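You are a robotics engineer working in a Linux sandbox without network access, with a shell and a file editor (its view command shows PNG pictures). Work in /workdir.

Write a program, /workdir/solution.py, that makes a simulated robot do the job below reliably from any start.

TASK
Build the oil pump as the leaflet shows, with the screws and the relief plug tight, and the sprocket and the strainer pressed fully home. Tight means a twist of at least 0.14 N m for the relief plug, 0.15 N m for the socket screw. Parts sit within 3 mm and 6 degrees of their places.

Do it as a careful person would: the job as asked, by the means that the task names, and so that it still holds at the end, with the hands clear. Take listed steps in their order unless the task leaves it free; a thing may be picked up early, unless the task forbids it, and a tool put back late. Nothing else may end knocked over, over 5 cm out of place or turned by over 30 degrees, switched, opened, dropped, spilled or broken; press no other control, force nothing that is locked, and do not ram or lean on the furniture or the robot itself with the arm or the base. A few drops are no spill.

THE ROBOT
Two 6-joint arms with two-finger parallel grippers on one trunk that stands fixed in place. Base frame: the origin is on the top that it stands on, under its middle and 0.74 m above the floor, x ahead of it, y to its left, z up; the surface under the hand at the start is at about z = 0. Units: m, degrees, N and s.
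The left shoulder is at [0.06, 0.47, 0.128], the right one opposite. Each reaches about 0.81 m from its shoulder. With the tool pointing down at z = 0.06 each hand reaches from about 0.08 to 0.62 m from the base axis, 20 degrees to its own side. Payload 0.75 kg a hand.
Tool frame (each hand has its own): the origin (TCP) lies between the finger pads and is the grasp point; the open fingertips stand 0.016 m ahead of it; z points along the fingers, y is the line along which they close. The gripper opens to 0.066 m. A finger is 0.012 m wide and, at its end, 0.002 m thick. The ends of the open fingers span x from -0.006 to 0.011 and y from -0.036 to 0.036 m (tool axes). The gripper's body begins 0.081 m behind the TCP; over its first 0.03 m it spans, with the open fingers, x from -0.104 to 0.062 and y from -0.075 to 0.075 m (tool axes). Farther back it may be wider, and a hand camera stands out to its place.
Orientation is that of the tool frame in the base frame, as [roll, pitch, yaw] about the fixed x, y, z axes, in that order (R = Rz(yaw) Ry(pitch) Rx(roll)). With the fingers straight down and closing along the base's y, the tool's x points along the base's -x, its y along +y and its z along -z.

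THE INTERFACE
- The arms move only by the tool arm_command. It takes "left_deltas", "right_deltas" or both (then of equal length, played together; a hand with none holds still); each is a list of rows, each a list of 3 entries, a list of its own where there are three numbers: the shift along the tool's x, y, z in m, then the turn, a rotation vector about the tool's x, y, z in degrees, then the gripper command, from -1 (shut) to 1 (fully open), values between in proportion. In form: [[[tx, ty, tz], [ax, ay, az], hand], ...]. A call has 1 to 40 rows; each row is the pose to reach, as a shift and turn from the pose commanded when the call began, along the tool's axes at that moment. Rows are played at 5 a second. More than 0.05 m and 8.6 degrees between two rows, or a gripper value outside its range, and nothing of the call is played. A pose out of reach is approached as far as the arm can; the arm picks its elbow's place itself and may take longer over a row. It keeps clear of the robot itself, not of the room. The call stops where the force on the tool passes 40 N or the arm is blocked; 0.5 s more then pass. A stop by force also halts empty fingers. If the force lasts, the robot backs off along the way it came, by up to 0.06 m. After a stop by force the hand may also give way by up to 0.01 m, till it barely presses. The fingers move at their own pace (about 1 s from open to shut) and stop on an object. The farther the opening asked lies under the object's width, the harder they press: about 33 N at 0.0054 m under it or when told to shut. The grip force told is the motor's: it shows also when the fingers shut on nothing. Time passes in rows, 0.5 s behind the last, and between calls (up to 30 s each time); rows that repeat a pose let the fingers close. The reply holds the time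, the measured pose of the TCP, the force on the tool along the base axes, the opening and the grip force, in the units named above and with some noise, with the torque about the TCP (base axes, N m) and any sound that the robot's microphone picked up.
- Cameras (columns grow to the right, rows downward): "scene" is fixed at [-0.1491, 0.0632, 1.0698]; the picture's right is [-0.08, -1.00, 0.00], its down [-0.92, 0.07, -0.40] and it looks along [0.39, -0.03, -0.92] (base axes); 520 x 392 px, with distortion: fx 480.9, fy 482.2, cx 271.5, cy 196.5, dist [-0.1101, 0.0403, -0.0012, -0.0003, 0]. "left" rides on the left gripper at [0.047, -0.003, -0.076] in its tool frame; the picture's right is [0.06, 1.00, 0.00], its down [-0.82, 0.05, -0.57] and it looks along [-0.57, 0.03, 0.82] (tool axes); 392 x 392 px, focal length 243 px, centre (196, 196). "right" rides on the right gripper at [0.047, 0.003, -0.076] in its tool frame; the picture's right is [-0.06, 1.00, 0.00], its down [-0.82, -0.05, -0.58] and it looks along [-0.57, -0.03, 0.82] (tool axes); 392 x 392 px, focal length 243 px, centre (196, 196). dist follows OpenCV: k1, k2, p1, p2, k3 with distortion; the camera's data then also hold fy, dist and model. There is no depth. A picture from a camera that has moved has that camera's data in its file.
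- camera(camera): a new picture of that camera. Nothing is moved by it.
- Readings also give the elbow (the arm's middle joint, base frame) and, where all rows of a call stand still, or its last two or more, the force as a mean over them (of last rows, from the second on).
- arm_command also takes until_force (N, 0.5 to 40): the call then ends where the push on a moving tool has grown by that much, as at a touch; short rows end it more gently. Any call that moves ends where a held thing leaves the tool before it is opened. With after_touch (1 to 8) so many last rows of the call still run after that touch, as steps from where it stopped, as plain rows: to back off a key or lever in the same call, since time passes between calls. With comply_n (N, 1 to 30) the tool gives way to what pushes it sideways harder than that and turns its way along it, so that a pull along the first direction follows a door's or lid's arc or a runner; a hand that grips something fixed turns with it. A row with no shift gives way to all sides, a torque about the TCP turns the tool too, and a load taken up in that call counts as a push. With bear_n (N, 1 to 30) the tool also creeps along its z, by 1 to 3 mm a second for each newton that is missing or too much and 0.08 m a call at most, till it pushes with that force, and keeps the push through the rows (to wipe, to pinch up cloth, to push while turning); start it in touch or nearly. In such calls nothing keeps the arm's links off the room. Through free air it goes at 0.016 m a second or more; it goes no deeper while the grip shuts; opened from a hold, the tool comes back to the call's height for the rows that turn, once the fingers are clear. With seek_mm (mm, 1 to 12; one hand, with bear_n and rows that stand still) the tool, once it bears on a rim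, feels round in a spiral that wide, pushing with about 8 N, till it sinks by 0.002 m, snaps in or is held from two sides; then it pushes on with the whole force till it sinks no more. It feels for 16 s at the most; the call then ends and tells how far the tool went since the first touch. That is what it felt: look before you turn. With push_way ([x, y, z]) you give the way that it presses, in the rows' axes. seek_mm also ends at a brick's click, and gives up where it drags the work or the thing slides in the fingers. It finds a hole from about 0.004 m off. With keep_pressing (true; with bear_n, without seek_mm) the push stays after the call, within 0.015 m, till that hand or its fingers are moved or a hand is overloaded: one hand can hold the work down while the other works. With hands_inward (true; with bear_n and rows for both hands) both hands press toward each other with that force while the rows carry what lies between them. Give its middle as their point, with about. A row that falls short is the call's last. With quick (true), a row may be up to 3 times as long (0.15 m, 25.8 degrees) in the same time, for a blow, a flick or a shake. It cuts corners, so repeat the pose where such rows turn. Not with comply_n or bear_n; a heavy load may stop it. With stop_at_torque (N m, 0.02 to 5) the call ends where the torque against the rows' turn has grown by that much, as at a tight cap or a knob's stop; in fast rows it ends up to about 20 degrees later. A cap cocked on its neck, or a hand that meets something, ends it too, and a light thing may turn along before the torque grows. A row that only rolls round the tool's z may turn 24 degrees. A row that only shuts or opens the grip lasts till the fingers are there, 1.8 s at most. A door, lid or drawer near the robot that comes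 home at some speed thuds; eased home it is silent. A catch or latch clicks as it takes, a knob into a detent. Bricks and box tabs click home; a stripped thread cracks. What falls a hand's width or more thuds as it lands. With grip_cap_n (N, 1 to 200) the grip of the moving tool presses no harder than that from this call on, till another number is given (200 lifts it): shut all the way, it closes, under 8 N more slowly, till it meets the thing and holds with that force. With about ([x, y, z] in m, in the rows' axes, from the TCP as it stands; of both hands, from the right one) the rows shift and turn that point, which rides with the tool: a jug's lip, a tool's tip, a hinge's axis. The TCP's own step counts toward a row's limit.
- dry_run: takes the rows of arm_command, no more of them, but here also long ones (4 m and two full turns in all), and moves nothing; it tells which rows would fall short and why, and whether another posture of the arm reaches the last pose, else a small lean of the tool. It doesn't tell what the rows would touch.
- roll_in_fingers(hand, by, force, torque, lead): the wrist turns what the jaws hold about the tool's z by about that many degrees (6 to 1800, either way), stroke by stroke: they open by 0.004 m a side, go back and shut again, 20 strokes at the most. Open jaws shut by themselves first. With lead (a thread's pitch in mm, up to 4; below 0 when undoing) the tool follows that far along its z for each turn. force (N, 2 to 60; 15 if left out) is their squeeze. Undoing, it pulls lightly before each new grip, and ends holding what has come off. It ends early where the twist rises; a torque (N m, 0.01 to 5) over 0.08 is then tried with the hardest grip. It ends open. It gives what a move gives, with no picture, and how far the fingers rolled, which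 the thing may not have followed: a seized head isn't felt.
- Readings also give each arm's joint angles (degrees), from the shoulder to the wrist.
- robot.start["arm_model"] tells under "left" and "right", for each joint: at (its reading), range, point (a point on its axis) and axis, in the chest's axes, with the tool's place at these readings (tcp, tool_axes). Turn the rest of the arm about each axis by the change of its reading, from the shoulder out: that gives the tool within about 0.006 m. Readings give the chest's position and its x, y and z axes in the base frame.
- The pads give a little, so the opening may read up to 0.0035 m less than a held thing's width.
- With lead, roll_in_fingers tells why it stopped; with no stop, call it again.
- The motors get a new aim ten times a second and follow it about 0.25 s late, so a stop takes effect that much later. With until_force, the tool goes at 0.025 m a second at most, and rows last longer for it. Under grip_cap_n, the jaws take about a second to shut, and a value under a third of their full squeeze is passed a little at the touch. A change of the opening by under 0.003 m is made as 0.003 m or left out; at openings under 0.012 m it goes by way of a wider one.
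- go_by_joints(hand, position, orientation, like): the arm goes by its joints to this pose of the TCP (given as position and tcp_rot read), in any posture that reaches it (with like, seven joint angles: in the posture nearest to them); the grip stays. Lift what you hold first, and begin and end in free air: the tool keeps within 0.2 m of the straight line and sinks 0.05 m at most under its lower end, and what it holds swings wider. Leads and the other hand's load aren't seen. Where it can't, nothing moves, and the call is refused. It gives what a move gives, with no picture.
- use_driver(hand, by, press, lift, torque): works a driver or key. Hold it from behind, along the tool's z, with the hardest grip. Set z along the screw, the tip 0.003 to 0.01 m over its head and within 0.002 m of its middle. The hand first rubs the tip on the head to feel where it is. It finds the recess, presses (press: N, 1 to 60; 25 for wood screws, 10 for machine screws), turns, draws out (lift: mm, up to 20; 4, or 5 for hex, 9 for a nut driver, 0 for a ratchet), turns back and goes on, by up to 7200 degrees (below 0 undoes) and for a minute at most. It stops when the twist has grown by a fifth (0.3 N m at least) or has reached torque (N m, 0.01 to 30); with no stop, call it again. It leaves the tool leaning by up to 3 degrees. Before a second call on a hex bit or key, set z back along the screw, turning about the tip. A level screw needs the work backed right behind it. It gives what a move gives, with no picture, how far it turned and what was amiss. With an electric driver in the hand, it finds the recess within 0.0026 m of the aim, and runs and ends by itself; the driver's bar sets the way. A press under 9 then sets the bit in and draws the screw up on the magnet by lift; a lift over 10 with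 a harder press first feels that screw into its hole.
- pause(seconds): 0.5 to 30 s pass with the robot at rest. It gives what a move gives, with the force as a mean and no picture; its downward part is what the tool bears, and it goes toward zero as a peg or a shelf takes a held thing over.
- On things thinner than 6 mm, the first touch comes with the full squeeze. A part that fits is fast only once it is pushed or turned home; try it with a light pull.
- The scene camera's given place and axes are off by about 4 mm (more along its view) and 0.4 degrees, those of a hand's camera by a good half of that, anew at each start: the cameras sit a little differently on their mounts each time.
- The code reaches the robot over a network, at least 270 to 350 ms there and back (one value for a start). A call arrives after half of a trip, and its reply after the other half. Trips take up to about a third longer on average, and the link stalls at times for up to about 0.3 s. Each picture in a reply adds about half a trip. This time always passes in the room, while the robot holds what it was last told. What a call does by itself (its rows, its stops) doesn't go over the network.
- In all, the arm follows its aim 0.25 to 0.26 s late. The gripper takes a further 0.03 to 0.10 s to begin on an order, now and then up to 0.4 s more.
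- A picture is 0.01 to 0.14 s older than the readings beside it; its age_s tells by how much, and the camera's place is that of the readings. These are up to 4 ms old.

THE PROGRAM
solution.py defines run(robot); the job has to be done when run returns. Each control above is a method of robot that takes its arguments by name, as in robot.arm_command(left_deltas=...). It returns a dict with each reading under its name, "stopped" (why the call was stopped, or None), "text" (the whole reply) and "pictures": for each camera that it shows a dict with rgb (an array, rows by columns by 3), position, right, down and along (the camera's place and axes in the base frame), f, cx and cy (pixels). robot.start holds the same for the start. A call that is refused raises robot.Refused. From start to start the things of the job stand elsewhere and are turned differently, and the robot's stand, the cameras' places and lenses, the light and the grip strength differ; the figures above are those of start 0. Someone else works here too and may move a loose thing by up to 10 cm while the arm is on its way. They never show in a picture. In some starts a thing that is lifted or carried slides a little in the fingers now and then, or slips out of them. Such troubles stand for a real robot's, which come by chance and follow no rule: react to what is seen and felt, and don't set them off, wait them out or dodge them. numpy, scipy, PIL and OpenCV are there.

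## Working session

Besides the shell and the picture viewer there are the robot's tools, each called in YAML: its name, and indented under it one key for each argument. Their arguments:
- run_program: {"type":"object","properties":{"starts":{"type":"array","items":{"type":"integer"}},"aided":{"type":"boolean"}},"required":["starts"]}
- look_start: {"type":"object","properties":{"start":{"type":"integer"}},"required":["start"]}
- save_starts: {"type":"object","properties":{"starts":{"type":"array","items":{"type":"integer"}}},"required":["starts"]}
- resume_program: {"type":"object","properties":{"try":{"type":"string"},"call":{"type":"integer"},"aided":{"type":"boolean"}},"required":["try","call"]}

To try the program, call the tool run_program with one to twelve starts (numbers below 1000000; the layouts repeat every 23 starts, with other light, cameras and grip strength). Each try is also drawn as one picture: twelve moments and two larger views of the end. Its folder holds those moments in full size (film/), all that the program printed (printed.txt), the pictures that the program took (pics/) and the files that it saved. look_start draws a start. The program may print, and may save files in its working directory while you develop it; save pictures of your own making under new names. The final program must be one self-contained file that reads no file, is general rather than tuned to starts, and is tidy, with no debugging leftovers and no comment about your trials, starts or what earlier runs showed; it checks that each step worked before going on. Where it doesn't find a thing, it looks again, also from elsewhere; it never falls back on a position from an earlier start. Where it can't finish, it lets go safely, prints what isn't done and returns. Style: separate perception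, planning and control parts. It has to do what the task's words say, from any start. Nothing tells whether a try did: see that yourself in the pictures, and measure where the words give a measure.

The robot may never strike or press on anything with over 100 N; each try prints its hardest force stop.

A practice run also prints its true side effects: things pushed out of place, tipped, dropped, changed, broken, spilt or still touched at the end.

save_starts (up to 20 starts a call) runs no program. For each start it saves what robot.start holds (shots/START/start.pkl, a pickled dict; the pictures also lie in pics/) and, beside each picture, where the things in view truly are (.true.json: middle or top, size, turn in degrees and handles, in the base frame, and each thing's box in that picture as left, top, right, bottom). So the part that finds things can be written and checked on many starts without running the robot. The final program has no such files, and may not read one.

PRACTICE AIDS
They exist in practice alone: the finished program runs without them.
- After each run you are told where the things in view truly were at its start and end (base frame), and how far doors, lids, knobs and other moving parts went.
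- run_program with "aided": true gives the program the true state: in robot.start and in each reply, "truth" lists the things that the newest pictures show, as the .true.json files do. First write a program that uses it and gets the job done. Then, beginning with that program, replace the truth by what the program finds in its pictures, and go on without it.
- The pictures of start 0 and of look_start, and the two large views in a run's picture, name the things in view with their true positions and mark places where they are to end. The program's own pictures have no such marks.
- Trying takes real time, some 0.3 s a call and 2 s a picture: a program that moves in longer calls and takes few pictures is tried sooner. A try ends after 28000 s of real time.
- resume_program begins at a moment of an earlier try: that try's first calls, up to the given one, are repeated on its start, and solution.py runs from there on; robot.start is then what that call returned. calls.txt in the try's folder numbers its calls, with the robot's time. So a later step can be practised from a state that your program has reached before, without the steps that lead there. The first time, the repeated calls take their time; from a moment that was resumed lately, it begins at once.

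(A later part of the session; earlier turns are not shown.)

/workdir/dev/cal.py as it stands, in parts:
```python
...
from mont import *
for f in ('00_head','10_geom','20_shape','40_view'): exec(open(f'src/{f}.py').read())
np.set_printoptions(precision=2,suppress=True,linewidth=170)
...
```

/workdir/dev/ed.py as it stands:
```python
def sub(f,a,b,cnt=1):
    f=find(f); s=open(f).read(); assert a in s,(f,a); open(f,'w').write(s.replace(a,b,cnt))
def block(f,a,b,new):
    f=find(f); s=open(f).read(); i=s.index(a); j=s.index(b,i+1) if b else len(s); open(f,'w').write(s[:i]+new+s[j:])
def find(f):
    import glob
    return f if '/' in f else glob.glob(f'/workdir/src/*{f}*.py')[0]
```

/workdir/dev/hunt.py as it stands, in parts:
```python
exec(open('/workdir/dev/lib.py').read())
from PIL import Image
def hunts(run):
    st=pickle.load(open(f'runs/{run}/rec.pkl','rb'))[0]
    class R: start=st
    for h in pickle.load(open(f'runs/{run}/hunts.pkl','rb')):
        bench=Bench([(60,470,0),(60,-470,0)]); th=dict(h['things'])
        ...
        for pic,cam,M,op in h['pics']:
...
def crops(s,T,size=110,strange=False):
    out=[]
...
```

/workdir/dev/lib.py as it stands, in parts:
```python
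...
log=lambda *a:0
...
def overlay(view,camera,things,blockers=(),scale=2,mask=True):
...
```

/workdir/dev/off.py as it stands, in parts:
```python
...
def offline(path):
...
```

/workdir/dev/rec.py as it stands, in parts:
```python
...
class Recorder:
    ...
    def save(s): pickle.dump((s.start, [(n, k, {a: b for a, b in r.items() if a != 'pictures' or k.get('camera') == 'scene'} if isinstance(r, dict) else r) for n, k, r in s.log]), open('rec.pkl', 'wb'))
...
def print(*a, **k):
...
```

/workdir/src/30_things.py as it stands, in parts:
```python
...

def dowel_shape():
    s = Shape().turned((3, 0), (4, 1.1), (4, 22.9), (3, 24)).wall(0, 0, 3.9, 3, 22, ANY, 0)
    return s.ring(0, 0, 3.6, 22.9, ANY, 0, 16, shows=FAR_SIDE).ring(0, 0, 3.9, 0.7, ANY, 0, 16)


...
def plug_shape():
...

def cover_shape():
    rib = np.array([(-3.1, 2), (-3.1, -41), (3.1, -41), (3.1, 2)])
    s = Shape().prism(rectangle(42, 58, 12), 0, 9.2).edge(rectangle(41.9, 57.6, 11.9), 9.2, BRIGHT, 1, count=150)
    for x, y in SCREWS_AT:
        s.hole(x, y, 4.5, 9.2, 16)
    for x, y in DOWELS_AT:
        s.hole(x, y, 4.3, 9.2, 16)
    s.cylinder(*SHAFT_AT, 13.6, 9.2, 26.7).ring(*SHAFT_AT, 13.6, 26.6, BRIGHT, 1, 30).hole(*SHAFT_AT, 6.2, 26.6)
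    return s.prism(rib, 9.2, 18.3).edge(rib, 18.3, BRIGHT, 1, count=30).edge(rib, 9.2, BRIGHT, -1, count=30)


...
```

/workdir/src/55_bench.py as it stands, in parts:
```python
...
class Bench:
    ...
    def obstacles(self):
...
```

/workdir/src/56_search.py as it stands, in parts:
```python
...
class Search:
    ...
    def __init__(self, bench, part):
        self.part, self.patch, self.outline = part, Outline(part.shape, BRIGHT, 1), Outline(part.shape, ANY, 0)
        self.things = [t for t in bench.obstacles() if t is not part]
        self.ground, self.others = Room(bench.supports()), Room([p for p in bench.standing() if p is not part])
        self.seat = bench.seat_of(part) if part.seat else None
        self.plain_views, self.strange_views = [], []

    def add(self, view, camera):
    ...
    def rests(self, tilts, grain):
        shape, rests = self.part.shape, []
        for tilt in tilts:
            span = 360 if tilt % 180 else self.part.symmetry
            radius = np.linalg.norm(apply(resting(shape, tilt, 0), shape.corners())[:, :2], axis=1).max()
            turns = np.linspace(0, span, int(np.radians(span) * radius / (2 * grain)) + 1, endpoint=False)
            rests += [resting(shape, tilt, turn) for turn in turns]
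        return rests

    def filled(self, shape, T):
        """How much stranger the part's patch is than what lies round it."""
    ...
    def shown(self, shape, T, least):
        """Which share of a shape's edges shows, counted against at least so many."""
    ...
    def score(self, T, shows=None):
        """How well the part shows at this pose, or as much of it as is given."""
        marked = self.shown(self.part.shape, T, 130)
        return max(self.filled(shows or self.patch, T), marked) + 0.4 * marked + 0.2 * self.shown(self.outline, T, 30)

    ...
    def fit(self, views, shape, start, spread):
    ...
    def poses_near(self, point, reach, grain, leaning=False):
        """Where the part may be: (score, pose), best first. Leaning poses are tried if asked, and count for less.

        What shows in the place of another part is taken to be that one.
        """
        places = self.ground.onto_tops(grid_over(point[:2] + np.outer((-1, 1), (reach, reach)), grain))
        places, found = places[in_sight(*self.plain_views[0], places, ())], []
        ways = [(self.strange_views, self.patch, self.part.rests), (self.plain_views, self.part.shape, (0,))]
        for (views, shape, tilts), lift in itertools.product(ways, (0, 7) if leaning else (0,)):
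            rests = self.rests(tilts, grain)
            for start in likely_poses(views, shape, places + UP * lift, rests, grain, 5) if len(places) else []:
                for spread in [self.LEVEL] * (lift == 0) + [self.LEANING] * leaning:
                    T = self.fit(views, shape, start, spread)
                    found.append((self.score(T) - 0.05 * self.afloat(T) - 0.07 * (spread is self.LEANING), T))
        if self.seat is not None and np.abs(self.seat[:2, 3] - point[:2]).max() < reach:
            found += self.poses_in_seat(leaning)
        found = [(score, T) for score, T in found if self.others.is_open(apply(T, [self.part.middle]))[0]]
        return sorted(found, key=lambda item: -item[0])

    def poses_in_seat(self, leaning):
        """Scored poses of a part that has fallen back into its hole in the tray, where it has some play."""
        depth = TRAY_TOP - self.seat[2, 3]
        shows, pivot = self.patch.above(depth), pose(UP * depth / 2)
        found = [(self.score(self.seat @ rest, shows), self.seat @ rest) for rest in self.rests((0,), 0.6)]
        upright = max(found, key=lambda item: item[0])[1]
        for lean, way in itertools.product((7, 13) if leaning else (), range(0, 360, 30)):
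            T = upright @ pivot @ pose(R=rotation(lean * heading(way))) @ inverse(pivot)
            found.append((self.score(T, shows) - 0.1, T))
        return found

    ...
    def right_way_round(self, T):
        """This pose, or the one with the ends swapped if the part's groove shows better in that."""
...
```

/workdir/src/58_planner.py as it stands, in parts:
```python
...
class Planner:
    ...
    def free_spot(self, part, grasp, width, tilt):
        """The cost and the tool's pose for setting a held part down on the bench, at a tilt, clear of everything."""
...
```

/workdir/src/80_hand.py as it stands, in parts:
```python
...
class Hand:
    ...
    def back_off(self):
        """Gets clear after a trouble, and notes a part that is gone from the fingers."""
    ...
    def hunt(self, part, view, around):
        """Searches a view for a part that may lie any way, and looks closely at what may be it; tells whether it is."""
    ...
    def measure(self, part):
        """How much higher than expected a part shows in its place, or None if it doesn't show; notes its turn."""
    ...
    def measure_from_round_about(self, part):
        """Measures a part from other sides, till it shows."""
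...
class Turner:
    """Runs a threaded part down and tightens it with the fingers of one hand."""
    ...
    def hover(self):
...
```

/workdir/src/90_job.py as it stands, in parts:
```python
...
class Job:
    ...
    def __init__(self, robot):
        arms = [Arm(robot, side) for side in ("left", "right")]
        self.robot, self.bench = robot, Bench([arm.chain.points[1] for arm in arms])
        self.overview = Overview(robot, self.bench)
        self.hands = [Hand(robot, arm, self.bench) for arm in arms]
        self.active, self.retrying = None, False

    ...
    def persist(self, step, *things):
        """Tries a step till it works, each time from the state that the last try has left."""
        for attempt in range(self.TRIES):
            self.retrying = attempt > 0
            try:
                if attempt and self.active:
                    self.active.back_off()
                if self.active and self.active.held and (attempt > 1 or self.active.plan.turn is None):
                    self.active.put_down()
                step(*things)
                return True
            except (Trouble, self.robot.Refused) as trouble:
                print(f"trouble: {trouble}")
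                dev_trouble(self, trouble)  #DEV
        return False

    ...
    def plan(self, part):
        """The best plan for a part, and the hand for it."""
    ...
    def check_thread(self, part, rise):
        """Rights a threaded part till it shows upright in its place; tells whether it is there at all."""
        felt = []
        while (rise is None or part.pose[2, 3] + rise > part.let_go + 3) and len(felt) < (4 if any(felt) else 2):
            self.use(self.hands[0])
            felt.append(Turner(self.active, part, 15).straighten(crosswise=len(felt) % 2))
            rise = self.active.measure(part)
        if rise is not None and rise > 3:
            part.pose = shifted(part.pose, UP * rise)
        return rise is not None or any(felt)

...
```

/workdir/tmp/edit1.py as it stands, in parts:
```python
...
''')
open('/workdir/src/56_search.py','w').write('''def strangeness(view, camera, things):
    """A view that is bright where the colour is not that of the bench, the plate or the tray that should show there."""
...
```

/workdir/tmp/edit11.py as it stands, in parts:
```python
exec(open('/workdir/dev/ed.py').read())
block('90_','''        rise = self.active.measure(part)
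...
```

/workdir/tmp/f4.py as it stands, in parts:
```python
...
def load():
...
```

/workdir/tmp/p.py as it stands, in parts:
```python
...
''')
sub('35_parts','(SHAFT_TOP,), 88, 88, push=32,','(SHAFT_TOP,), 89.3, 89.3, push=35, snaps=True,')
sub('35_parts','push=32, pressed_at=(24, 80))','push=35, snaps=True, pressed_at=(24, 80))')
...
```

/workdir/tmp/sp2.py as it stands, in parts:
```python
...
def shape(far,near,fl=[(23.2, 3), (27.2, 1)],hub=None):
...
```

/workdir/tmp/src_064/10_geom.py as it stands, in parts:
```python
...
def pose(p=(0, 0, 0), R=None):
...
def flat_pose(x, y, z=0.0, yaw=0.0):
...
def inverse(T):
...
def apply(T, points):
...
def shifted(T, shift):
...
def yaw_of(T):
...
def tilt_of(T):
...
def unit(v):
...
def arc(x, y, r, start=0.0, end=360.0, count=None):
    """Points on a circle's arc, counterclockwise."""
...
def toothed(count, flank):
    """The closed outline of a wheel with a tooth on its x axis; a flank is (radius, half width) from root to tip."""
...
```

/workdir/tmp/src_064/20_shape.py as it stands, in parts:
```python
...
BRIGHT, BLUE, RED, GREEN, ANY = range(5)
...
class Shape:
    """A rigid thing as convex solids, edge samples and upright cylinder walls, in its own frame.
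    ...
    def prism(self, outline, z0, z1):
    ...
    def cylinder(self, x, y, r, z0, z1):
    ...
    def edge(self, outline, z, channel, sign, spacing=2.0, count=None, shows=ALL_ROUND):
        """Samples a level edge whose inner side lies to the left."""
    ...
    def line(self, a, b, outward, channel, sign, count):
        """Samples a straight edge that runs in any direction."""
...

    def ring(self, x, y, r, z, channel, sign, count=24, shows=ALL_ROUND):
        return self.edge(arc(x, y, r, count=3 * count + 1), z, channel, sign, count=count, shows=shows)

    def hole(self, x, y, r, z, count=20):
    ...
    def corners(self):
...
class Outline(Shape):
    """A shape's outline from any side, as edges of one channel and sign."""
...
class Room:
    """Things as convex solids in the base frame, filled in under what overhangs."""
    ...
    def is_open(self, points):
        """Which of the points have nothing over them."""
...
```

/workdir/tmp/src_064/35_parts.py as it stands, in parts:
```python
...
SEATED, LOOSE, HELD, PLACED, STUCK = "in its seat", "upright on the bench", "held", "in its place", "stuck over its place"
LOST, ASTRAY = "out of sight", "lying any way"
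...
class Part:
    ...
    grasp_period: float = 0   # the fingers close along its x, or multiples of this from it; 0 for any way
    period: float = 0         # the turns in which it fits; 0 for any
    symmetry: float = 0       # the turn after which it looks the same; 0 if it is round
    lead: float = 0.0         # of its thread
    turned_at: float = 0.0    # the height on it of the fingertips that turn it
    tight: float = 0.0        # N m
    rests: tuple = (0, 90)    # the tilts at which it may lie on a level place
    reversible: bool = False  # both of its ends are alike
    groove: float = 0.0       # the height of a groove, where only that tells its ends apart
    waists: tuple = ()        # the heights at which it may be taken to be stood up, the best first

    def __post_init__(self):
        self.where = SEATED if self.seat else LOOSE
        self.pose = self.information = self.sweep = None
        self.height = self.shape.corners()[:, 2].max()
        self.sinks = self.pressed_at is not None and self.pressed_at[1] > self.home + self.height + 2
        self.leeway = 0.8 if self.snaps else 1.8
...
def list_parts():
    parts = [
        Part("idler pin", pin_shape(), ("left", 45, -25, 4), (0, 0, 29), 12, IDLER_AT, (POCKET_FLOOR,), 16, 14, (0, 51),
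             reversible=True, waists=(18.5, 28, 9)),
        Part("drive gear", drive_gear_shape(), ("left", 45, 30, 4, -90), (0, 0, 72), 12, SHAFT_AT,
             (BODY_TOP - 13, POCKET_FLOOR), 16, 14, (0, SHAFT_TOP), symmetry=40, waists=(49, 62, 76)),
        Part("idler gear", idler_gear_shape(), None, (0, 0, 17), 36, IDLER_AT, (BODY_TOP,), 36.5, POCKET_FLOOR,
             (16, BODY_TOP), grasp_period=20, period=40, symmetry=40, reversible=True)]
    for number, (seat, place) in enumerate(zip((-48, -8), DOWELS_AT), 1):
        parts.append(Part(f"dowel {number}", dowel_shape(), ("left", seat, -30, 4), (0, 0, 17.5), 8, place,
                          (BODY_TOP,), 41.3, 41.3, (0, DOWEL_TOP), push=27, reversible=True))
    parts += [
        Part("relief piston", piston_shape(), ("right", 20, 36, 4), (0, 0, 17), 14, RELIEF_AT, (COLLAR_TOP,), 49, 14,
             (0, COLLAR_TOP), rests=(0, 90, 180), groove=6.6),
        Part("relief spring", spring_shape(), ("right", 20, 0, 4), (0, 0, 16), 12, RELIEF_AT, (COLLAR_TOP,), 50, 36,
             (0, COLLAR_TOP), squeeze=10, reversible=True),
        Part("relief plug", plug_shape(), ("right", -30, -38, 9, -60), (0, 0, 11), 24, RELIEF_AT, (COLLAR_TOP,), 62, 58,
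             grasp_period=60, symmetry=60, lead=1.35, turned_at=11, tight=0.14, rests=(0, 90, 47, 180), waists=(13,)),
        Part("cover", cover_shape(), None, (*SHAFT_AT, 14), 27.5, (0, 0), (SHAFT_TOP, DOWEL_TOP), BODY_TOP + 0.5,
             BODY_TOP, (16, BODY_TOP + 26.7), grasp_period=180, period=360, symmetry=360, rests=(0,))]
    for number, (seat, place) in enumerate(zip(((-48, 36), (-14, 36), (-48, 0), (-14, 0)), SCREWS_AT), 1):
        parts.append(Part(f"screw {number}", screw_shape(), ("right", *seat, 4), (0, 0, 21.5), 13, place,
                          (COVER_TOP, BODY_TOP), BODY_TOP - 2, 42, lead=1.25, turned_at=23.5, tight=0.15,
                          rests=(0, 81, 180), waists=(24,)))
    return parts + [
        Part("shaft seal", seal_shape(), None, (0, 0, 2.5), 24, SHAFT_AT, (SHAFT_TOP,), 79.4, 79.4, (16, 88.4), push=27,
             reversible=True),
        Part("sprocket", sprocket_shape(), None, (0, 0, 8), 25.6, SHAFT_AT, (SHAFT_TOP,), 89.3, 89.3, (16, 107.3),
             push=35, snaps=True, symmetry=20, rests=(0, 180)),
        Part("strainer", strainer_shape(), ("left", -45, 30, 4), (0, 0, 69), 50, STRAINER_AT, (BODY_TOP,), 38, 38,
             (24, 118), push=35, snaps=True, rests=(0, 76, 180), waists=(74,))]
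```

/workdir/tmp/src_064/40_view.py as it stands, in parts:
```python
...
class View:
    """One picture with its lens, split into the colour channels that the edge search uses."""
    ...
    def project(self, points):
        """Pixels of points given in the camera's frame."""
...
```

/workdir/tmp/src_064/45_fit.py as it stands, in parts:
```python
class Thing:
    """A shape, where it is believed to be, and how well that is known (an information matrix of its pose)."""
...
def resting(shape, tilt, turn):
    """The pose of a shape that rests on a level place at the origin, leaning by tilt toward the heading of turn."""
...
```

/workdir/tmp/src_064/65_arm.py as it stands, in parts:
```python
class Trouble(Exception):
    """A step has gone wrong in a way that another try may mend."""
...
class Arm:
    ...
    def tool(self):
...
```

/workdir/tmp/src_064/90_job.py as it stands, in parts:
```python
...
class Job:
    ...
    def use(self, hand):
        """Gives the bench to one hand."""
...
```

```bash
cd /workdir; cat > tmp/h5.py <<'E'
exec(open('/workdir/dev/hunt.py').read())
L=pickle.load(open('runs/062_start101/log.pkl','rb')); out=[]
print(plug_shape().corners()[-14:]); print([ (p.seat,p.grasp_period) for p in list_parts() if p.name=='relief plug'])
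for k in (62,68,70):
    _,side,r,cam,M,op,things,held=L[k]; T=dict(things)['relief plug']; v=View(r['pictures'][side]); print(yaw_of(T))
    im=overlay(v,cam,[Thing('x',plug_shape(),T)],scale=4,mask=False); x,y=np.int32(v.project(apply(inverse(cam)@T,(0,0,12)))*4)
    out.append(np.pad(im,((200,200),(200,200),(0,0)))[y:y+400,x:x+400])
Image.fromarray(np.hstack(out)).save('tmp/a.png')
E
python tmp/h5.py
```

```text
[[ 13.8    0.     6.  ]
 [ 13.8    0.    19.  ]
 [  6.9   11.95   6.  ]
 [  6.9   11.95  19.  ]
 [ -6.9   11.95   6.  ]
 [ -6.9   11.95  19.  ]
 [-13.8    0.     6.  ]
 [-13.8    0.    19.  ]
 [ -6.9  -11.95   6.  ]
 [ -6.9  -11.95  19.  ]
 [  6.9  -11.95   6.  ]
 [  6.9  -11.95  19.  ]
 [ 13.8   -0.     6.  ]
 [ 13.8   -0.    19.  ]]
[(('right', -30, -38, 9, -60), 60)]
-59.94794656711486
-60.18509425420199
121.64091226416593
```

View /workdir/tmp/a.png

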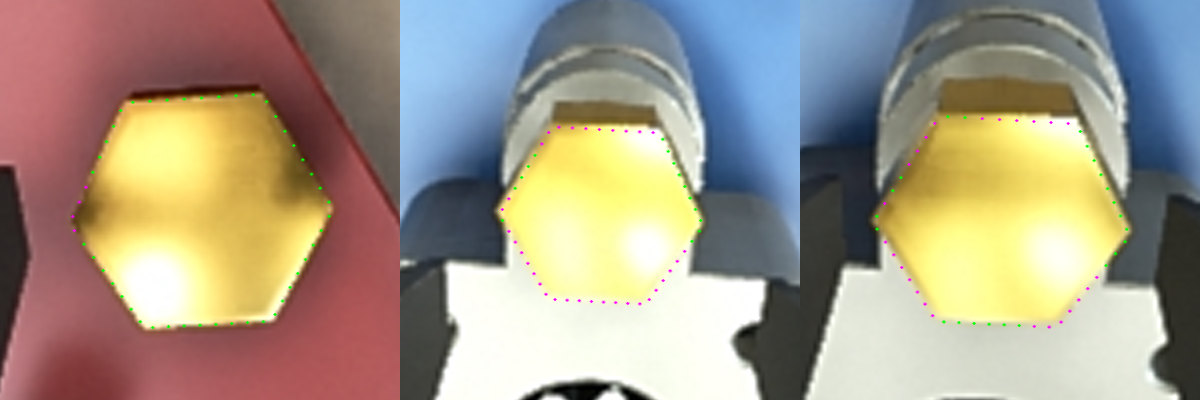

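```bash
cd /workdir; rm -rf tmp/src_065b; cp -r src tmp/src_065b; python - <<'E'
exec(open('dev/ed.py').read())
sub('30_things','''def dowel_shape():''','''def idler_gear_marks():
    s, outline = Shape().cylinder(0, 0, 18.3, 0, 23.6), toothed(9, [(11.95, 2.8), (15.5, 2.7), (18.6, 1.4)])
    s.edge(outline, 23.8, BRIGHT, 1, count=135).hole(0, 0, 5.95, 23.6)
    return s.ribs(outline[np.linalg.norm(outline, axis=1) > 18], 1, 23, 10)


def dowel_shape():''')
sub('30_things','''def cover_shape():''','''def plug_marks():
    head = arc(0, 0, 13.8, count=7)
    s = Shape().cylinder(0, 0, 7, 0, 6).prism(head, 6, 19).ring(0, 0, 7, -0.3, ANY, 0, 30).ribs(head[1:], 7, 18, 9)
    return s.edge(head, 18.9, ANY, 0, count=60).edge(head, 6, ANY, 0, count=60)


def cover_shape():''')
sub('20_shape','''    def ring(self''','''    def ribs(self, feet, z0, z1, count):
        """Samples upright edges."""
        for x, y in feet:
            self.line((x, y, z0), (x, y, z1), unit(np.array([x, y, 0])), ANY, 0, count)
        return self

    def ring(self''')
sub('35_parts','''    groove: float = 0.0 ''','''    marks: Shape = None       # its shape with inner edges, where the outline doesn't tell how it lies
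    groove: float = 0.0 ''')
sub('35_parts','symmetry=40, reversible=True)]','symmetry=40, reversible=True, marks=idler_gear_marks())]')
sub('35_parts','''             grasp_period=60, symmetry=60, lead=1.35, turned_at=11, tight=0.14, rests=(0, 90, 47, 180), waists=(13,)),''','''             grasp_period=60, symmetry=60, lead=1.35, turned_at=11, tight=0.14, rests=(0, 90, 47, 180), waists=(13,),
             marks=plug_marks()),''')
sub('35_parts','rests=(0, 81, 180)','rests=(0, 81, 103, 180)')
sub('56_search','''        self.part, self.patch, self.outline = part, Outline(part.shape, BRIGHT, 1), Outline(part.shape, ANY, 0)
''','''        self.part, self.marks = part, part.marks or part.shape
        self.patch, self.outline = Outline(self.marks, BRIGHT, 1), Outline(self.marks, ANY, 0)
''')
sub('56_search','''            rests += [resting(shape, tilt, turn) for turn in turns]
''','''            spins = (0, self.part.symmetry / 2) if tilt % 180 and self.part.marks else (0,)
            rests += [resting(shape, tilt, turn) @ flat_pose(0, 0, 0, spin) for turn in turns for spin in spins]
''')
sub('56_search','marked = self.shown(self.part.shape, T, 130)','marked = self.shown(self.marks, T, 130)')
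sub('56_search','''        ways = [(self.strange_views, self.patch, self.part.rests), (self.plain_views, self.part.shape, (0,))]
''','''        ways = [(self.strange_views, self.patch, self.part.rests),
                (self.plain_views, self.marks, self.part.rests if self.part.marks and leaning else (0,))]
''')
E
cat > tmp/h6.py <<'E'
exec(open('/workdir/dev/hunt.py').read())
from multiprocessing import Pool
def one(a):
    run,k=a.split(':')
    for i,(h,bench,part,s,pl) in enumerate(hunts(run)):
        if i!=int(k): continue
        t0=time.time(); f=s.poses_near(apply(h['rough'],part.middle),24,1.5,leaning=True); T=s.right_way_round(f[0][1])
        t=min(h['truth'],key=lambda t:np.linalg.norm(np.array(t['centre'])*1000-apply(h['shift']@T,part.middle)))
        txt=f"{a} {part.name} true {t['tilt']} err {np.linalg.norm(np.array(t['centre'])*1000-apply(h['shift']@T,part.middle)):.1f} {time.time()-t0:.0f}s "+' '.join(f"{sc:.2f}/{tilt_of(T):.0f}/{np.degrees(np.arctan2(T[1,2],T[0,2]))%360:.0f}(f{s.filled(s.patch,T):.2f},m{s.shown(s.marks,T,130):.2f})" for sc,T in f[:5])
        s.outline=s.marks; cr=crops(s,T,80); cr+= [np.zeros_like(cr[0])]*(3-len(cr)); return txt,np.hstack(cr)
with Pool(2) as p: res=p.map(one,sys.argv[1:],1)
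for t,_ in res: print(t)
ims=[i for _,i in res]; ims+=[np.zeros_like(ims[0])]*(-len(ims)%3)
Image.fromarray(np.vstack([np.hstack(ims[k:k+3]) for k in range(0,len(ims),3)])).save('tmp/a.png')
E
echo 064_start130:6 042_start10:1 051_start59:0 052_start47:2 042_start17:1 042_start5:0 047_start12:0 052_start46:0 064_start123:0 064_start124:2 064_start124:3 064_start125:0 064_start127:0 064_start127:1 064_start127:2 064_start127:3 064_start131:2 064_start131:6 > tmp/cases.txt
OMP_NUM_THREADS=1 python tmp/h6.py $(cat tmp/cases.txt)
```

```text
064_start130:6 relief plug true 47 err 1.0 9s 1.25/46/90(f0.70,m0.83) 1.24/46/90(f0.70,m0.82) 1.24/46/90(f0.70,m0.82) 1.24/46/90(f0.70,m0.82) 1.24/46/90(f0.70,m0.82)
042_start10:1 relief plug true 180 err 5.3 8s 1.11/0/120(f0.89,m0.41) 1.06/0/336(f0.84,m0.38) 1.05/47/263(f0.83,m0.36) 1.05/180/279(f0.79,m0.45) 1.04/47/288(f0.83,m0.32)
051_start59:0 relief plug true 0 err 5.2 10s 1.31/180/342(f0.86,m0.67) 1.31/180/337(f0.86,m0.67) 1.26/179/344(f0.87,m0.68) 1.25/179/346(f0.87,m0.68) 1.25/179/341(f0.86,m0.68)
052_start47:2 relief plug true 0 err 13.0 10s 1.28/180/7(f0.84,m0.64) 1.27/180/7(f0.84,m0.63) 1.26/178/17(f0.86,m0.70) 1.25/178/17(f0.86,m0.70) 1.23/0/27(f0.85,m0.58)
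042_start17:1 idler gear true 0 err 3.0 7s 1.19/0/266(f0.84,m0.68) 1.12/2/236(f0.84,m0.69) 1.12/2/236(f0.84,m0.69) 1.01/0/105(f0.84,m0.23) 1.00/0/102(f0.85,m0.22)
042_start5:0 idler gear true 0 err 1.2 7s 1.16/0/301(f0.80,m0.70) 1.06/2/257(f0.79,m0.66) 1.06/2/257(f0.79,m0.66) 0.95/0/169(f0.79,m0.20) 0.93/0/142(f0.78,m0.17)
047_start12:0 idler gear true 90 err 2.8 8s 1.03/90/331(f0.75,m0.46) 0.93/90/330(f0.69,m0.39) 0.93/90/327(f0.74,m0.29) 0.92/90/147(f0.73,m0.28) 0.91/94/149(f0.75,m0.34)
052_start46:0 idler gear true 90 err 2.9 7s 1.05/90/352(f0.75,m0.56) 1.03/90/353(f0.74,m0.57) 0.98/88/352(f0.74,m0.55) 0.95/90/357(f0.73,m0.40) 0.93/90/352(f0.71,m0.31)
064_start123:0 idler gear true 180 err 0.8 8s 1.10/0/295(f0.76,m0.71) 1.10/0/285(f0.75,m0.71) 0.99/2/254(f0.76,m0.62) 0.99/2/254(f0.76,m0.62) 0.99/2/254(f0.75,m0.62)
064_start124:2 idler gear true 90 err 2.6 7s 1.08/90/145(f0.76,m0.52) 1.06/90/145(f0.74,m0.49) 1.00/91/325(f0.76,m0.50) 0.97/90/145(f0.69,m0.39) 0.95/91/325(f0.76,m0.39)
064_start124:3 idler gear true 90 err 0.9 7s 1.04/90/0(f0.80,m0.39) 1.04/90/0(f0.80,m0.39) 1.03/90/0(f0.79,m0.40) 1.03/90/0(f0.78,m0.40) 0.98/90/180(f0.78,m0.31)
064_start125:0 idler gear true 0 err 0.7 7s 1.12/0/312(f0.77,m0.65) 1.05/1/288(f0.77,m0.67) 1.05/1/288(f0.77,m0.67) 0.91/0/121(f0.77,m0.16) 0.80/90/316(f0.69,m0.17)
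064_start127:0 idler gear true 90 err 2.0 8s 1.04/90/185(f0.79,m0.41) 1.04/90/182(f0.80,m0.35) 1.03/90/2(f0.82,m0.31) 1.02/90/182(f0.80,m0.32) 1.02/90/2(f0.80,m0.32)
064_start127:1 idler gear true 90 err 2.7 7s 0.82/90/147(f0.61,m0.37) 0.79/90/146(f0.61,m0.26) 0.78/90/327(f0.60,m0.27) 0.77/90/329(f0.60,m0.34) 0.71/90/242(f0.54,m0.27)
064_start127:2 idler gear true 90 err 1.9 7s 0.84/90/335(f0.67,m0.27) 0.82/90/163(f0.66,m0.29) 0.82/90/155(f0.66,m0.24) 0.82/90/260(f0.66,m0.26) 0.80/90/342(f0.62,m0.30)
064_start127:3 idler gear true 90 err 2.4 7s 0.74/90/169(f0.59,m0.20) 0.74/90/83(f0.63,m0.18) 0.72/90/257(f0.61,m0.17) 0.72/90/255(f0.61,m0.17) 0.72/90/3(f0.54,m0.28)
064_start131:2 screw 3 true 105 err 1.3 3s 0.69/103/273(f0.53,m0.08) 0.60/103/86(f0.56,m0.04) 0.60/106/86(f0.55,m0.05) 0.57/106/87(f0.55,m0.06) 0.50/69/103(f0.47,m0.04)
064_start131:6 screw 3 true 105 err 1.3 3s 0.70/103/273(f0.52,m0.11) 0.61/180/316(f0.53,m0.06) 0.58/0/256(f0.48,m0.07) 0.56/103/84(f0.51,m0.04) 0.53/104/85(f0.51,m0.03)
```

View /workdir/tmp/a.png

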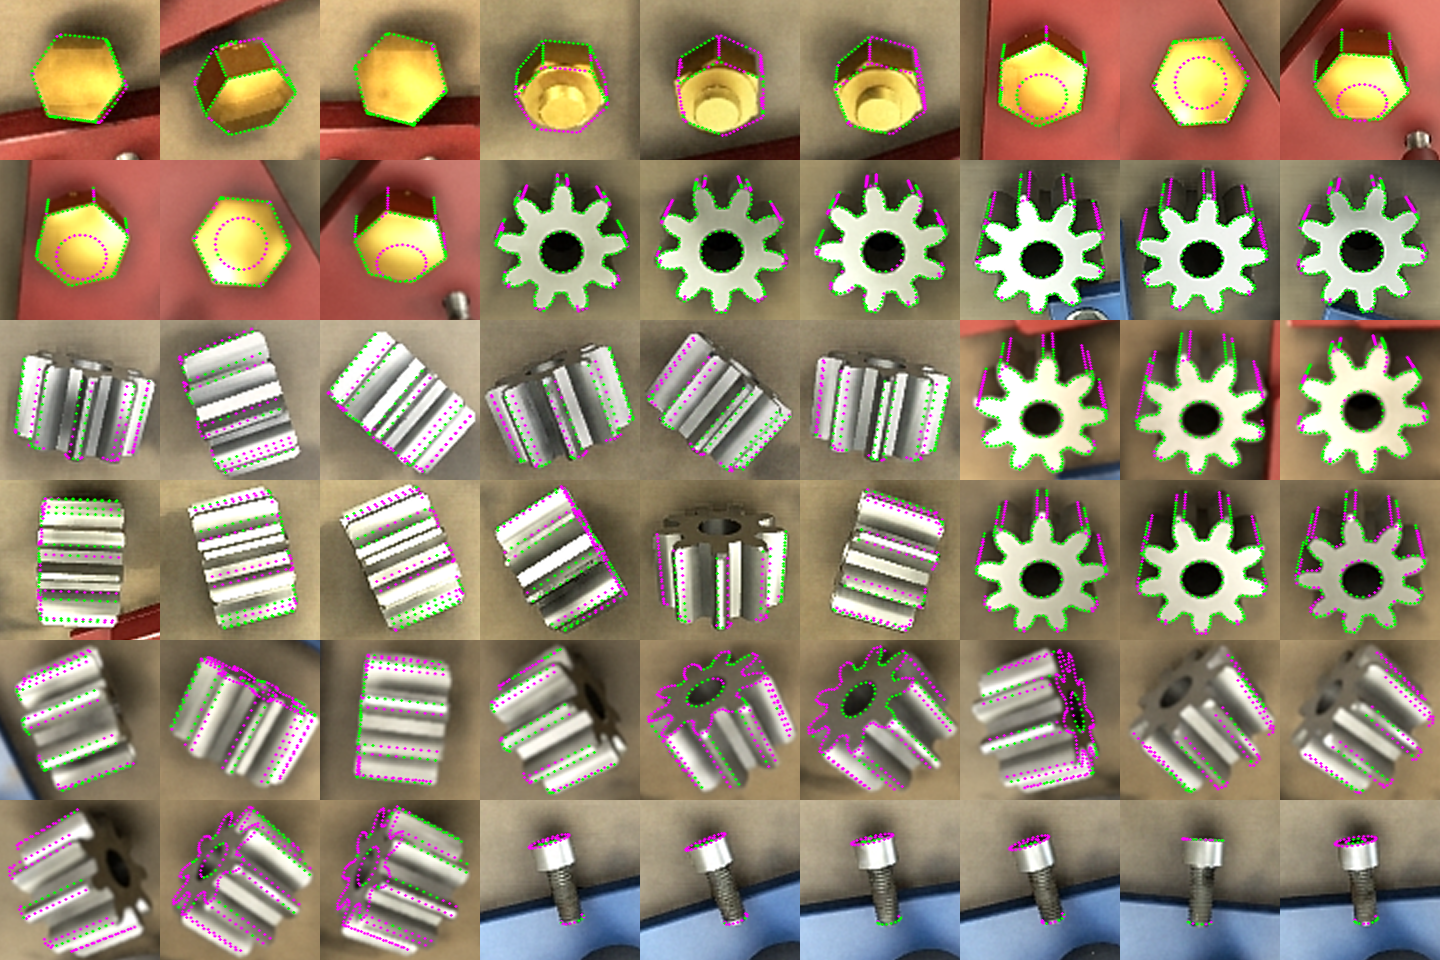

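```bash
cd /workdir; python - <<'E'
exec(open('dev/ed.py').read())
block('30_things','def idler_gear_marks','def dowel_shape','''def idler_gear_marks():
    s, outline = Shape().cylinder(0, 0, 18.3, 0, 23.6), toothed(9, [(11.95, 2.8), (15.5, 2.7), (18.6, 1.4)])
    for z in (-0.6, 23.6):
        s.edge(outline, z, ANY, 0, count=63).hole(0, 0, 5.95, z, 30)
    return s.ribs(outline[np.linalg.norm(outline, axis=1) > 18], 1, 23, 14)


''')
sub('56_search','spins = (0, self.part.symmetry / 2) if','spins = np.arange(4) * self.part.symmetry / 4 if')
sub('56_search','marked = self.shown(self.marks, T, 130)','marked = self.shown(self.marks, T, 60 if self.part.marks else 130)')
E
sed -i 's/s.shown(s.marks,T,130)/s.shown(s.marks,T,60)/' tmp/h6.py; OMP_NUM_THREADS=1 python tmp/h6.py $(cat tmp/cases.txt | cut -d' ' -f1-16)
```

```text
064_start130:6 relief plug true 47 err 0.9 15s 1.29/47/88(f0.70,m0.81) 1.28/47/88(f0.70,m0.80) 1.27/46/90(f0.70,m0.84) 1.27/46/90(f0.70,m0.84) 1.27/46/90(f0.70,m0.84)
042_start10:1 relief plug true 180 err 5.3 14s 1.11/0/120(f0.89,m0.41) 1.07/0/336(f0.84,m0.39) 1.05/47/263(f0.83,m0.36) 1.05/180/279(f0.79,m0.45) 1.04/175/249(f0.86,m0.50)
051_start59:0 relief plug true 0 err 5.2 17s 1.32/180/342(f0.86,m0.69) 1.32/180/337(f0.86,m0.69) 1.27/179/344(f0.87,m0.70) 1.26/179/346(f0.87,m0.70) 1.25/179/341(f0.86,m0.70)
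052_start47:2 relief plug true 0 err 13.0 17s 1.28/180/7(f0.84,m0.65) 1.28/180/7(f0.84,m0.65) 1.26/178/17(f0.86,m0.71) 1.26/178/17(f0.86,m0.71) 1.23/0/27(f0.85,m0.60)
042_start17:1 idler gear true 0 err 3.0 12s 1.15/0/248(f0.85,m0.57) 1.08/2/232(f0.84,m0.58) 1.08/2/232(f0.84,m0.58) 1.05/0/105(f0.84,m0.34) 1.05/0/102(f0.85,m0.32)
042_start5:0 idler gear true 0 err 1.1 10s 1.10/0/293(f0.80,m0.56) 1.00/0/169(f0.79,m0.33) 1.00/3/260(f0.78,m0.54) 0.99/3/259(f0.78,m0.54) 0.99/0/142(f0.78,m0.32)
047_start12:0 idler gear true 90 err 2.7 11s 1.06/90/150(f0.74,m0.51) 1.05/90/149(f0.75,m0.49) 1.03/90/330(f0.75,m0.47) 1.00/90/331(f0.73,m0.49) 0.99/90/327(f0.73,m0.43)
052_start46:0 idler gear true 90 err 3.3 10s 1.01/90/172(f0.72,m0.47) 0.99/90/172(f0.71,m0.47) 0.98/90/352(f0.71,m0.47) 0.97/90/170(f0.71,m0.43) 0.97/90/170(f0.71,m0.43)
064_start123:0 idler gear true 180 err 0.6 11s 1.05/0/290(f0.76,m0.58) 1.04/0/280(f0.75,m0.58) 0.96/0/103(f0.75,m0.38) 0.94/0/99(f0.76,m0.34) 0.90/3/238(f0.75,m0.45)
064_start124:2 idler gear true 90 err 3.0 11s 1.12/90/145(f0.76,m0.58) 1.09/90/325(f0.76,m0.57) 1.06/90/145(f0.72,m0.57) 1.05/90/325(f0.69,m0.61) 1.04/91/325(f0.76,m0.60)
064_start124:3 idler gear true 90 err 1.1 13s 1.08/90/180(f0.81,m0.45) 1.07/90/360(f0.81,m0.45) 1.06/90/360(f0.81,m0.42) 1.05/90/0(f0.79,m0.45) 1.05/90/0(f0.79,m0.45)
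064_start125:0 idler gear true 0 err 0.6 12s 1.07/0/306(f0.77,m0.54) 1.01/3/276(f0.77,m0.58) 1.01/3/276(f0.77,m0.58) 0.94/0/121(f0.77,m0.24) 0.80/90/135(f0.69,m0.18)
064_start127:0 idler gear true 90 err 1.7 12s 1.08/90/184(f0.81,m0.43) 1.06/90/184(f0.82,m0.41) 1.06/90/2(f0.81,m0.40) 1.06/90/2(f0.81,m0.40) 1.05/90/182(f0.80,m0.38)
064_start127:1 idler gear true 90 err 1.9 12s 0.89/90/328(f0.63,m0.49) 0.88/90/328(f0.63,m0.49) 0.88/90/148(f0.62,m0.49) 0.88/90/148(f0.62,m0.48) 0.85/90/146(f0.61,m0.41)
064_start127:2 idler gear true 90 err 2.4 9s 0.91/90/340(f0.65,m0.51) 0.90/90/340(f0.65,m0.50) 0.87/90/336(f0.67,m0.33) 0.86/90/336(f0.68,m0.32) 0.84/90/155(f0.66,m0.29)
064_start127:3 idler gear true 90 err 1.9 10s 0.84/90/351(f0.60,m0.46) 0.84/90/351(f0.60,m0.46) 0.78/90/85(f0.63,m0.26) 0.77/90/267(f0.63,m0.22) 0.75/90/76(f0.62,m0.21)
```

```bash
cd /workdir; sed -i 's/ring(0, 0, 7, -0.3, ANY, 0, 30)/ring(0, 0, 6.7, -0.6, ANY, 0, 80)/' src/30_things.py; OMP_NUM_THREADS=1 python tmp/h6.py $(cat tmp/cases.txt | cut -d' ' -f1-4,15,16)
```

```text
064_start130:6 relief plug true 47 err 0.9 16s 1.28/47/88(f0.70,m0.80) 1.28/47/89(f0.70,m0.80) 1.27/46/90(f0.69,m0.84) 1.27/46/90(f0.69,m0.84) 1.27/46/90(f0.69,m0.84)
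042_start10:1 relief plug true 180 err 5.3 15s 1.11/0/120(f0.89,m0.41) 1.07/0/336(f0.84,m0.39) 1.05/175/249(f0.86,m0.53) 1.04/180/202(f0.83,m0.43) 1.04/180/240(f0.81,m0.46)
051_start59:0 relief plug true 0 err 5.3 17s 1.26/180/322(f0.86,m0.55) 1.26/180/325(f0.85,m0.55) 1.21/178/349(f0.87,m0.57) 1.21/0/96(f0.86,m0.56) 1.20/0/96(f0.86,m0.56)
052_start47:2 relief plug true 0 err 11.9 16s 1.23/0/27(f0.85,m0.60) 1.23/180/29(f0.84,m0.50) 1.22/180/29(f0.84,m0.50) 1.21/0/27(f0.84,m0.58) 1.19/178/26(f0.85,m0.56)
064_start127:2 idler gear true 90 err 2.4 12s 0.91/90/340(f0.65,m0.51) 0.90/90/340(f0.65,m0.50) 0.87/90/336(f0.67,m0.33) 0.86/90/336(f0.68,m0.32) 0.84/90/155(f0.66,m0.29)
064_start127:3 idler gear true 90 err 1.9 12s 0.84/90/351(f0.60,m0.46) 0.84/90/351(f0.60,m0.46) 0.78/90/85(f0.63,m0.26) 0.77/90/267(f0.63,m0.22) 0.75/90/76(f0.62,m0.21)
```

View /workdir/tmp/a.png

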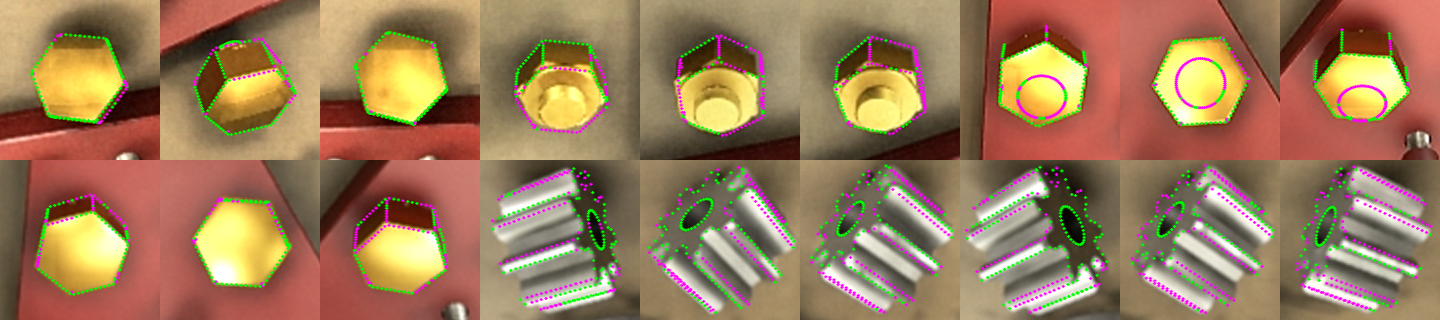

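```bash
cd /workdir; python - <<'E'
exec(open('dev/ed.py').read())
sub('56_search','''        upright = max(found, key=lambda item: item[0])[1]
''','''        upright = max(found, key=lambda item: item[0])[1]
        if self.part.marks:
            upright = self.fit(self.plain_views, self.marks, upright, self.LEVEL)
            found.append((self.score(upright, shows) + 0.05, upright))
''')
sub('90_job','self.active, self.retrying = None, False','self.active, self.attempt = None, 0')
sub('90_job','''        for attempt in range(self.TRIES):
            self.retrying = attempt > 0
            try:
                if attempt and self.active:
                    self.active.back_off()
                if self.active and self.active.held and (attempt > 1 or self.active.plan.turn is None):''','''        for self.attempt in range(self.TRIES):
            try:
                if self.attempt and self.active:
                    self.active.back_off()
                if self.active and self.active.held and (self.attempt > 1 or self.active.plan.turn is None):''')
sub('90_job','''        self.use(self.hands[0])
        if self.retrying:
            Turner(self.active, part).hover()
            self.check_thread(part, self.active.measure(part))
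''','''        if part.where != PLACED:
            self.fit(part)
        self.use(self.hands[0])
        if self.attempt:
            Turner(self.active, part).hover()
            self.check_thread(part, self.active.measure(part))
        if self.attempt == 3 and self.active.measure_from_round_about(part) is None:
            part.where = LOST
            raise Trouble(f"the {part.name} isn't in its place")
''')
E
OMP_NUM_THREADS=1 python tmp/h6.py $(cat tmp/cases.txt | cut -d' ' -f1-4); cat tmp/pl.py; grep -n "CHECKPOINT" runs/064_start124/log.txt | tail -2; grep "HUNT strainer\|DROP" runs/064_start124/log.txt | cut -c1-220 | head
```

```text
064_start130:6 relief plug true 47 err 0.9 16s 1.28/47/88(f0.70,m0.80) 1.28/47/89(f0.70,m0.80) 1.27/46/90(f0.69,m0.84) 1.27/46/90(f0.69,m0.84) 1.27/46/90(f0.69,m0.84)
042_start10:1 relief plug true 180 err 5.3 15s 1.11/0/120(f0.89,m0.41) 1.07/0/336(f0.84,m0.39) 1.05/175/249(f0.86,m0.53) 1.04/180/202(f0.83,m0.43) 1.04/180/240(f0.81,m0.46)
051_start59:0 relief plug true 0 err 1.6 18s 1.41/0/150(f0.87,m0.80) 1.26/180/322(f0.86,m0.55) 1.26/180/325(f0.85,m0.55) 1.21/178/349(f0.87,m0.57) 1.21/0/96(f0.86,m0.56)
052_start47:2 relief plug true 0 err 11.9 16s 1.40/0/113(f0.86,m0.79) 1.23/0/27(f0.85,m0.60) 1.23/180/29(f0.84,m0.50) 1.22/180/29(f0.84,m0.50) 1.21/0/27(f0.84,m0.58)
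exec(open('/workdir/dev/off.py').read())
job=offline('runs/062_start101/cp_05.pkl'); b=job.bench; part=b.part('idler gear'); pl=job.hands[0].planner
print('body',b.body.pose[:2,3])
o=b.body.pose[:3,3]-(255,95,0)
for turn in range(0,180,20):
    part.pose=shifted(resting(part.shape,90,turn),o+(148,221,0)); part.where=ASTRAY; t=time.time()
    picks=sorted(pl.picks(part)); plan=pl.rescue(part)
    print(turn,'picks',[(round(p.cost,1),p.width,round(tilt_of(p.hold))) for p in picks],'plan',round(plan.cost,1),plan.tilt,round(time.time()-t,1))
    if picks: print('    spots',len(pl.free_spots(pl.room(part),35+20)),[round(pl.free_spot(part,inverse(p.hold),p.width,g)[0],1) for p in picks[:3] for g in (0,180,90)])
618: 941   1991 CHECKPOINT 22 fit the shaft seal call 941
648: 981   2074 CHECKPOINT 23 fit the sprocket call 981
  47    100 DROP idler pin 0.79 hand [254.  78.  91.] true-believed [ 33.42  69.67 -20.19] yaw -96.0 (-0.1) tilt 0 z [0.052, 0.089] body [255.  95.]
 149    278 DROP idler gear 0.47 hand [328. 271. 161.] true-believed [-119.91  160.36 -141.91] yaw -125.0 (-32.6) tilt 90 z [-0.004, 0.041] body [255.  95.]
 998   2102 DROP strainer 0.32 hand [233. 298. 155.] true-believed [ 151.35  198.31 -115.48] yaw 59.0 (-10.1) tilt 180 z [0.0, 0.08] body [255.  95.]
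1008   2135   HUNT strainer rough 0 score 0.39 filled 0.0 at [375.01 167.34  40.37] tilt 0.05 true-believed [ 15.24 330.17  -0.36] yaw 59.0 (0.4) tilt 180 z [0.0, 0.08]
1014   2159   HUNT strainer rough 0 score 0.32 filled 0.0 at [371.87 202.44  39.86] tilt 0.06 true-believed [ 18.61 295.09   0.13] yaw 59.0 (0.4) tilt 180 z [0.0, 0.08]
1022   2192   HUNT strainer rough 0 score 0.4 filled -0.01 at [352.63 285.03  43.61] tilt 0.09 true-believed [ 38.39 212.63  -3.69] yaw 59.0 (0.5) tilt 180 z [0.0, 0.08]
1029   2217   HUNT strainer rough 0 score 0.18 filled 0.04 at [196.17 325.05  32.2 ] tilt 76.0 true-believed [195.13 173.64   7.53] yaw 59.0 (-92.0) tilt 180 z [0.0, 0.08]
1037   2245   HUNT strainer rough 0 score 0.42 filled 0.0 at [373.71 187.18  40.2 ] tilt 0.08 true-believed [ 16.67 310.34  -0.2 ] yaw 59.0 (0.3) tilt 180 z [0.0, 0.08]
1043   2266   HUNT strainer rough 0 score 0.44 filled -0.06 at [366.53 268.69  39.75] tilt 0.04 true-believed [ 24.39 228.88   0.2 ] yaw 59.0 (0.3) tilt 180 z [0.0, 0.08]
1052   2304   HUNT strainer rough 0 score 0.16 filled -0.02 at [173.69 347.91  43.7 ] tilt 0.06 true-believed [217.75 150.94  -4.01] yaw 59.0 (0.4) tilt 180 z [0.0, 0.08]
```

```bash
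cd /workdir; cat > tmp/pl2.py <<'E'
exec(open('/workdir/dev/off.py').read())
from multiprocessing import Pool
CP={'idler pin':3,'drive gear':4,'idler gear':5,'dowel 1':6,'relief piston':8,'relief spring':9,'relief plug':10,'cover':12,'screw 1':13,'shaft seal':21,'sprocket':22,'strainer':23}
def one(a):
    name,tilt=a; out=[]
    for xy,turn in (((390,480),30),((170,210),120),((150,-60),200),((330,-250),300))[:int(os.environ.get('K',4))]:
        job=offline(f'runs/062_start101/cp_{CP[name]:02d}.pkl'); b=job.bench; part=b.part(name); part.sweep=None
        o=b.body.pose[:3,3]-(255,95,0); part.pose=shifted(resting(part.shape,tilt,turn),o+(*xy,0)); part.where=ASTRAY; seq=[]
        if not Room([t for t in b.obstacles() if t is not part]).is_open(apply(part.pose,part.shape.corners())).all(): out.append('-'); continue
        for _ in range(4):
            try: plan,hand=job.plan(part)
            except Trouble: seq.append('FAIL'); break
            if plan.turn is not None: seq.append('fit'); break
            g=inverse(plan.hold); c,tool=hand.planner.free_spot(part,g,plan.width,plan.tilt); T=tool@g
            tl=min(part.rests+(180,)*part.reversible,key=lambda r:abs(r-tilt_of(T))) if plan.tilt not in part.rests else plan.tilt
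            tl=0 if part.reversible and tl==180 else tl
            part.pose=shifted(resting(part.shape,tl,np.degrees(np.arctan2(T[1,2],T[0,2]))),apply(T,part.middle)*(1,1,0)); seq.append(str(plan.tilt))
        out.append('>'.join(seq))
    return f'{name} {tilt}: '+'  '.join(out)
jobs=[(p.name,t) for p in list_parts() if p.name in CP and (len(sys.argv)<2 or p.name in sys.argv[1:]) for t in p.rests if t]
with Pool(2) as p:
    for r in p.imap(one,jobs): print(r,flush=True)
E
time OMP_NUM_THREADS=1 timeout 570 python tmp/pl2.py
```

```text
idler pin 90: -  90>0>fit  90>0>fit  0>fit
drive gear 90: -  -  90>0>fit  -
idler gear 90: -  -  90>0>fit  0>fit
dowel 1 90: -  90>0>fit  90>0>fit  0>fit
relief piston 90: -  90>0>fit  90>0>fit  0>fit
relief piston 180: -  90>0>fit  90>0>fit  90>0>fit
relief spring 90: -  90>0>fit  90>0>fit  0>fit
relief plug 90: -  90>0>fit  90>0>fit  0>fit
relief plug 47: -  0>fit  0>fit  0>fit
relief plug 180: -  90>0>fit  90>0>fit  90>0>fit
screw 1 81: 0>fit  81>0>fit  81>0>fit  0>fit
screw 1 103: 81>0>fit  81>0>fit  81>0>fit  81>0>fit
screw 1 180: FAIL  FAIL  FAIL  FAIL
shaft seal 90: 90>90>90>90  90>90>90>90  90>90>90>90  90>180>fit
sprocket 180: FAIL  -  FAIL  FAIL
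strainer 76: 0>fit  -  76>0>fit  -
strainer 180: FAIL  -  FAIL  FAIL
real	7m17.883s
user	11m22.321s
sys	0m0.344s
```

```bash
cd /workdir; grep -h " DROP " runs/0[456]*/log.txt | sed -E 's/^ *[0-9]+ +[0-9]+ DROP ([a-z ]+).*tilt ([0-9]+) z (.*)/\1 \2/' | grep -v DROP | sort | uniq -c | awk '{printf "%s; ", $0} END {print ""}' | tr -s ' '; python - <<'E'
import pickle,collections
exec(open('/workdir/dev/lib.py').read())
r=pickle.load(open('tmp/h_base.pkl','rb')); d=collections.defaultdict(set)
for x in r: d[x[2].rstrip(' 1234')].add((x[0],x[6]))
for k,v in d.items(): print(k,sorted(t for _,t in v))
E
```

```text
 1 cover 0; 2 cover 8; 3 dowel 90; 1 drive gear 85; 1 idler gear 0; 1 idler gear 180; 2 idler gear 90; 1 idler pin 0; 3 relief piston 90; 1 relief spring 36; 3 relief spring 90; 5 screw 0; 1 screw 105; 1 screw 79; 1 screw 81; 1 shaft seal 0; 2 sprocket 0; 1 strainer 180; 1 strainer 76; 
drive gear [0, 0, 0, 0, 0, 0, 88, 90, 90, 90, 103, 103]
dowel [0, 0, 0, 0, 0, 90, 90, 90, 90, 90, 90, 90, 90, 91, 180, 180, 180, 180, 180]
relief plug [0, 0, 47, 180]
screw [0, 0, 0, 0, 0, 0, 0, 0, 0, 0, 0, 0, 0, 0, 13, 78, 79, 81, 81, 81, 81, 81, 81, 81, 81, 83, 105]
shaft seal [0, 0, 90, 90]
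idler pin [0, 0, 90, 180]
idler gear [0, 0, 0, 90, 90, 90, 90, 180]
strainer [0, 0, 0, 0, 73, 76, 76, 91, 180]
sprocket [0, 0, 0, 0, 0, 0, 24]
cover [0, 0, 0, 0, 8, 8]
relief piston [0, 0, 0, 0, 0, 90, 90, 90, 90, 90, 180, 180]
relief spring [0, 0, 0, 0, 0, 36, 90, 90, 90, 180]
```

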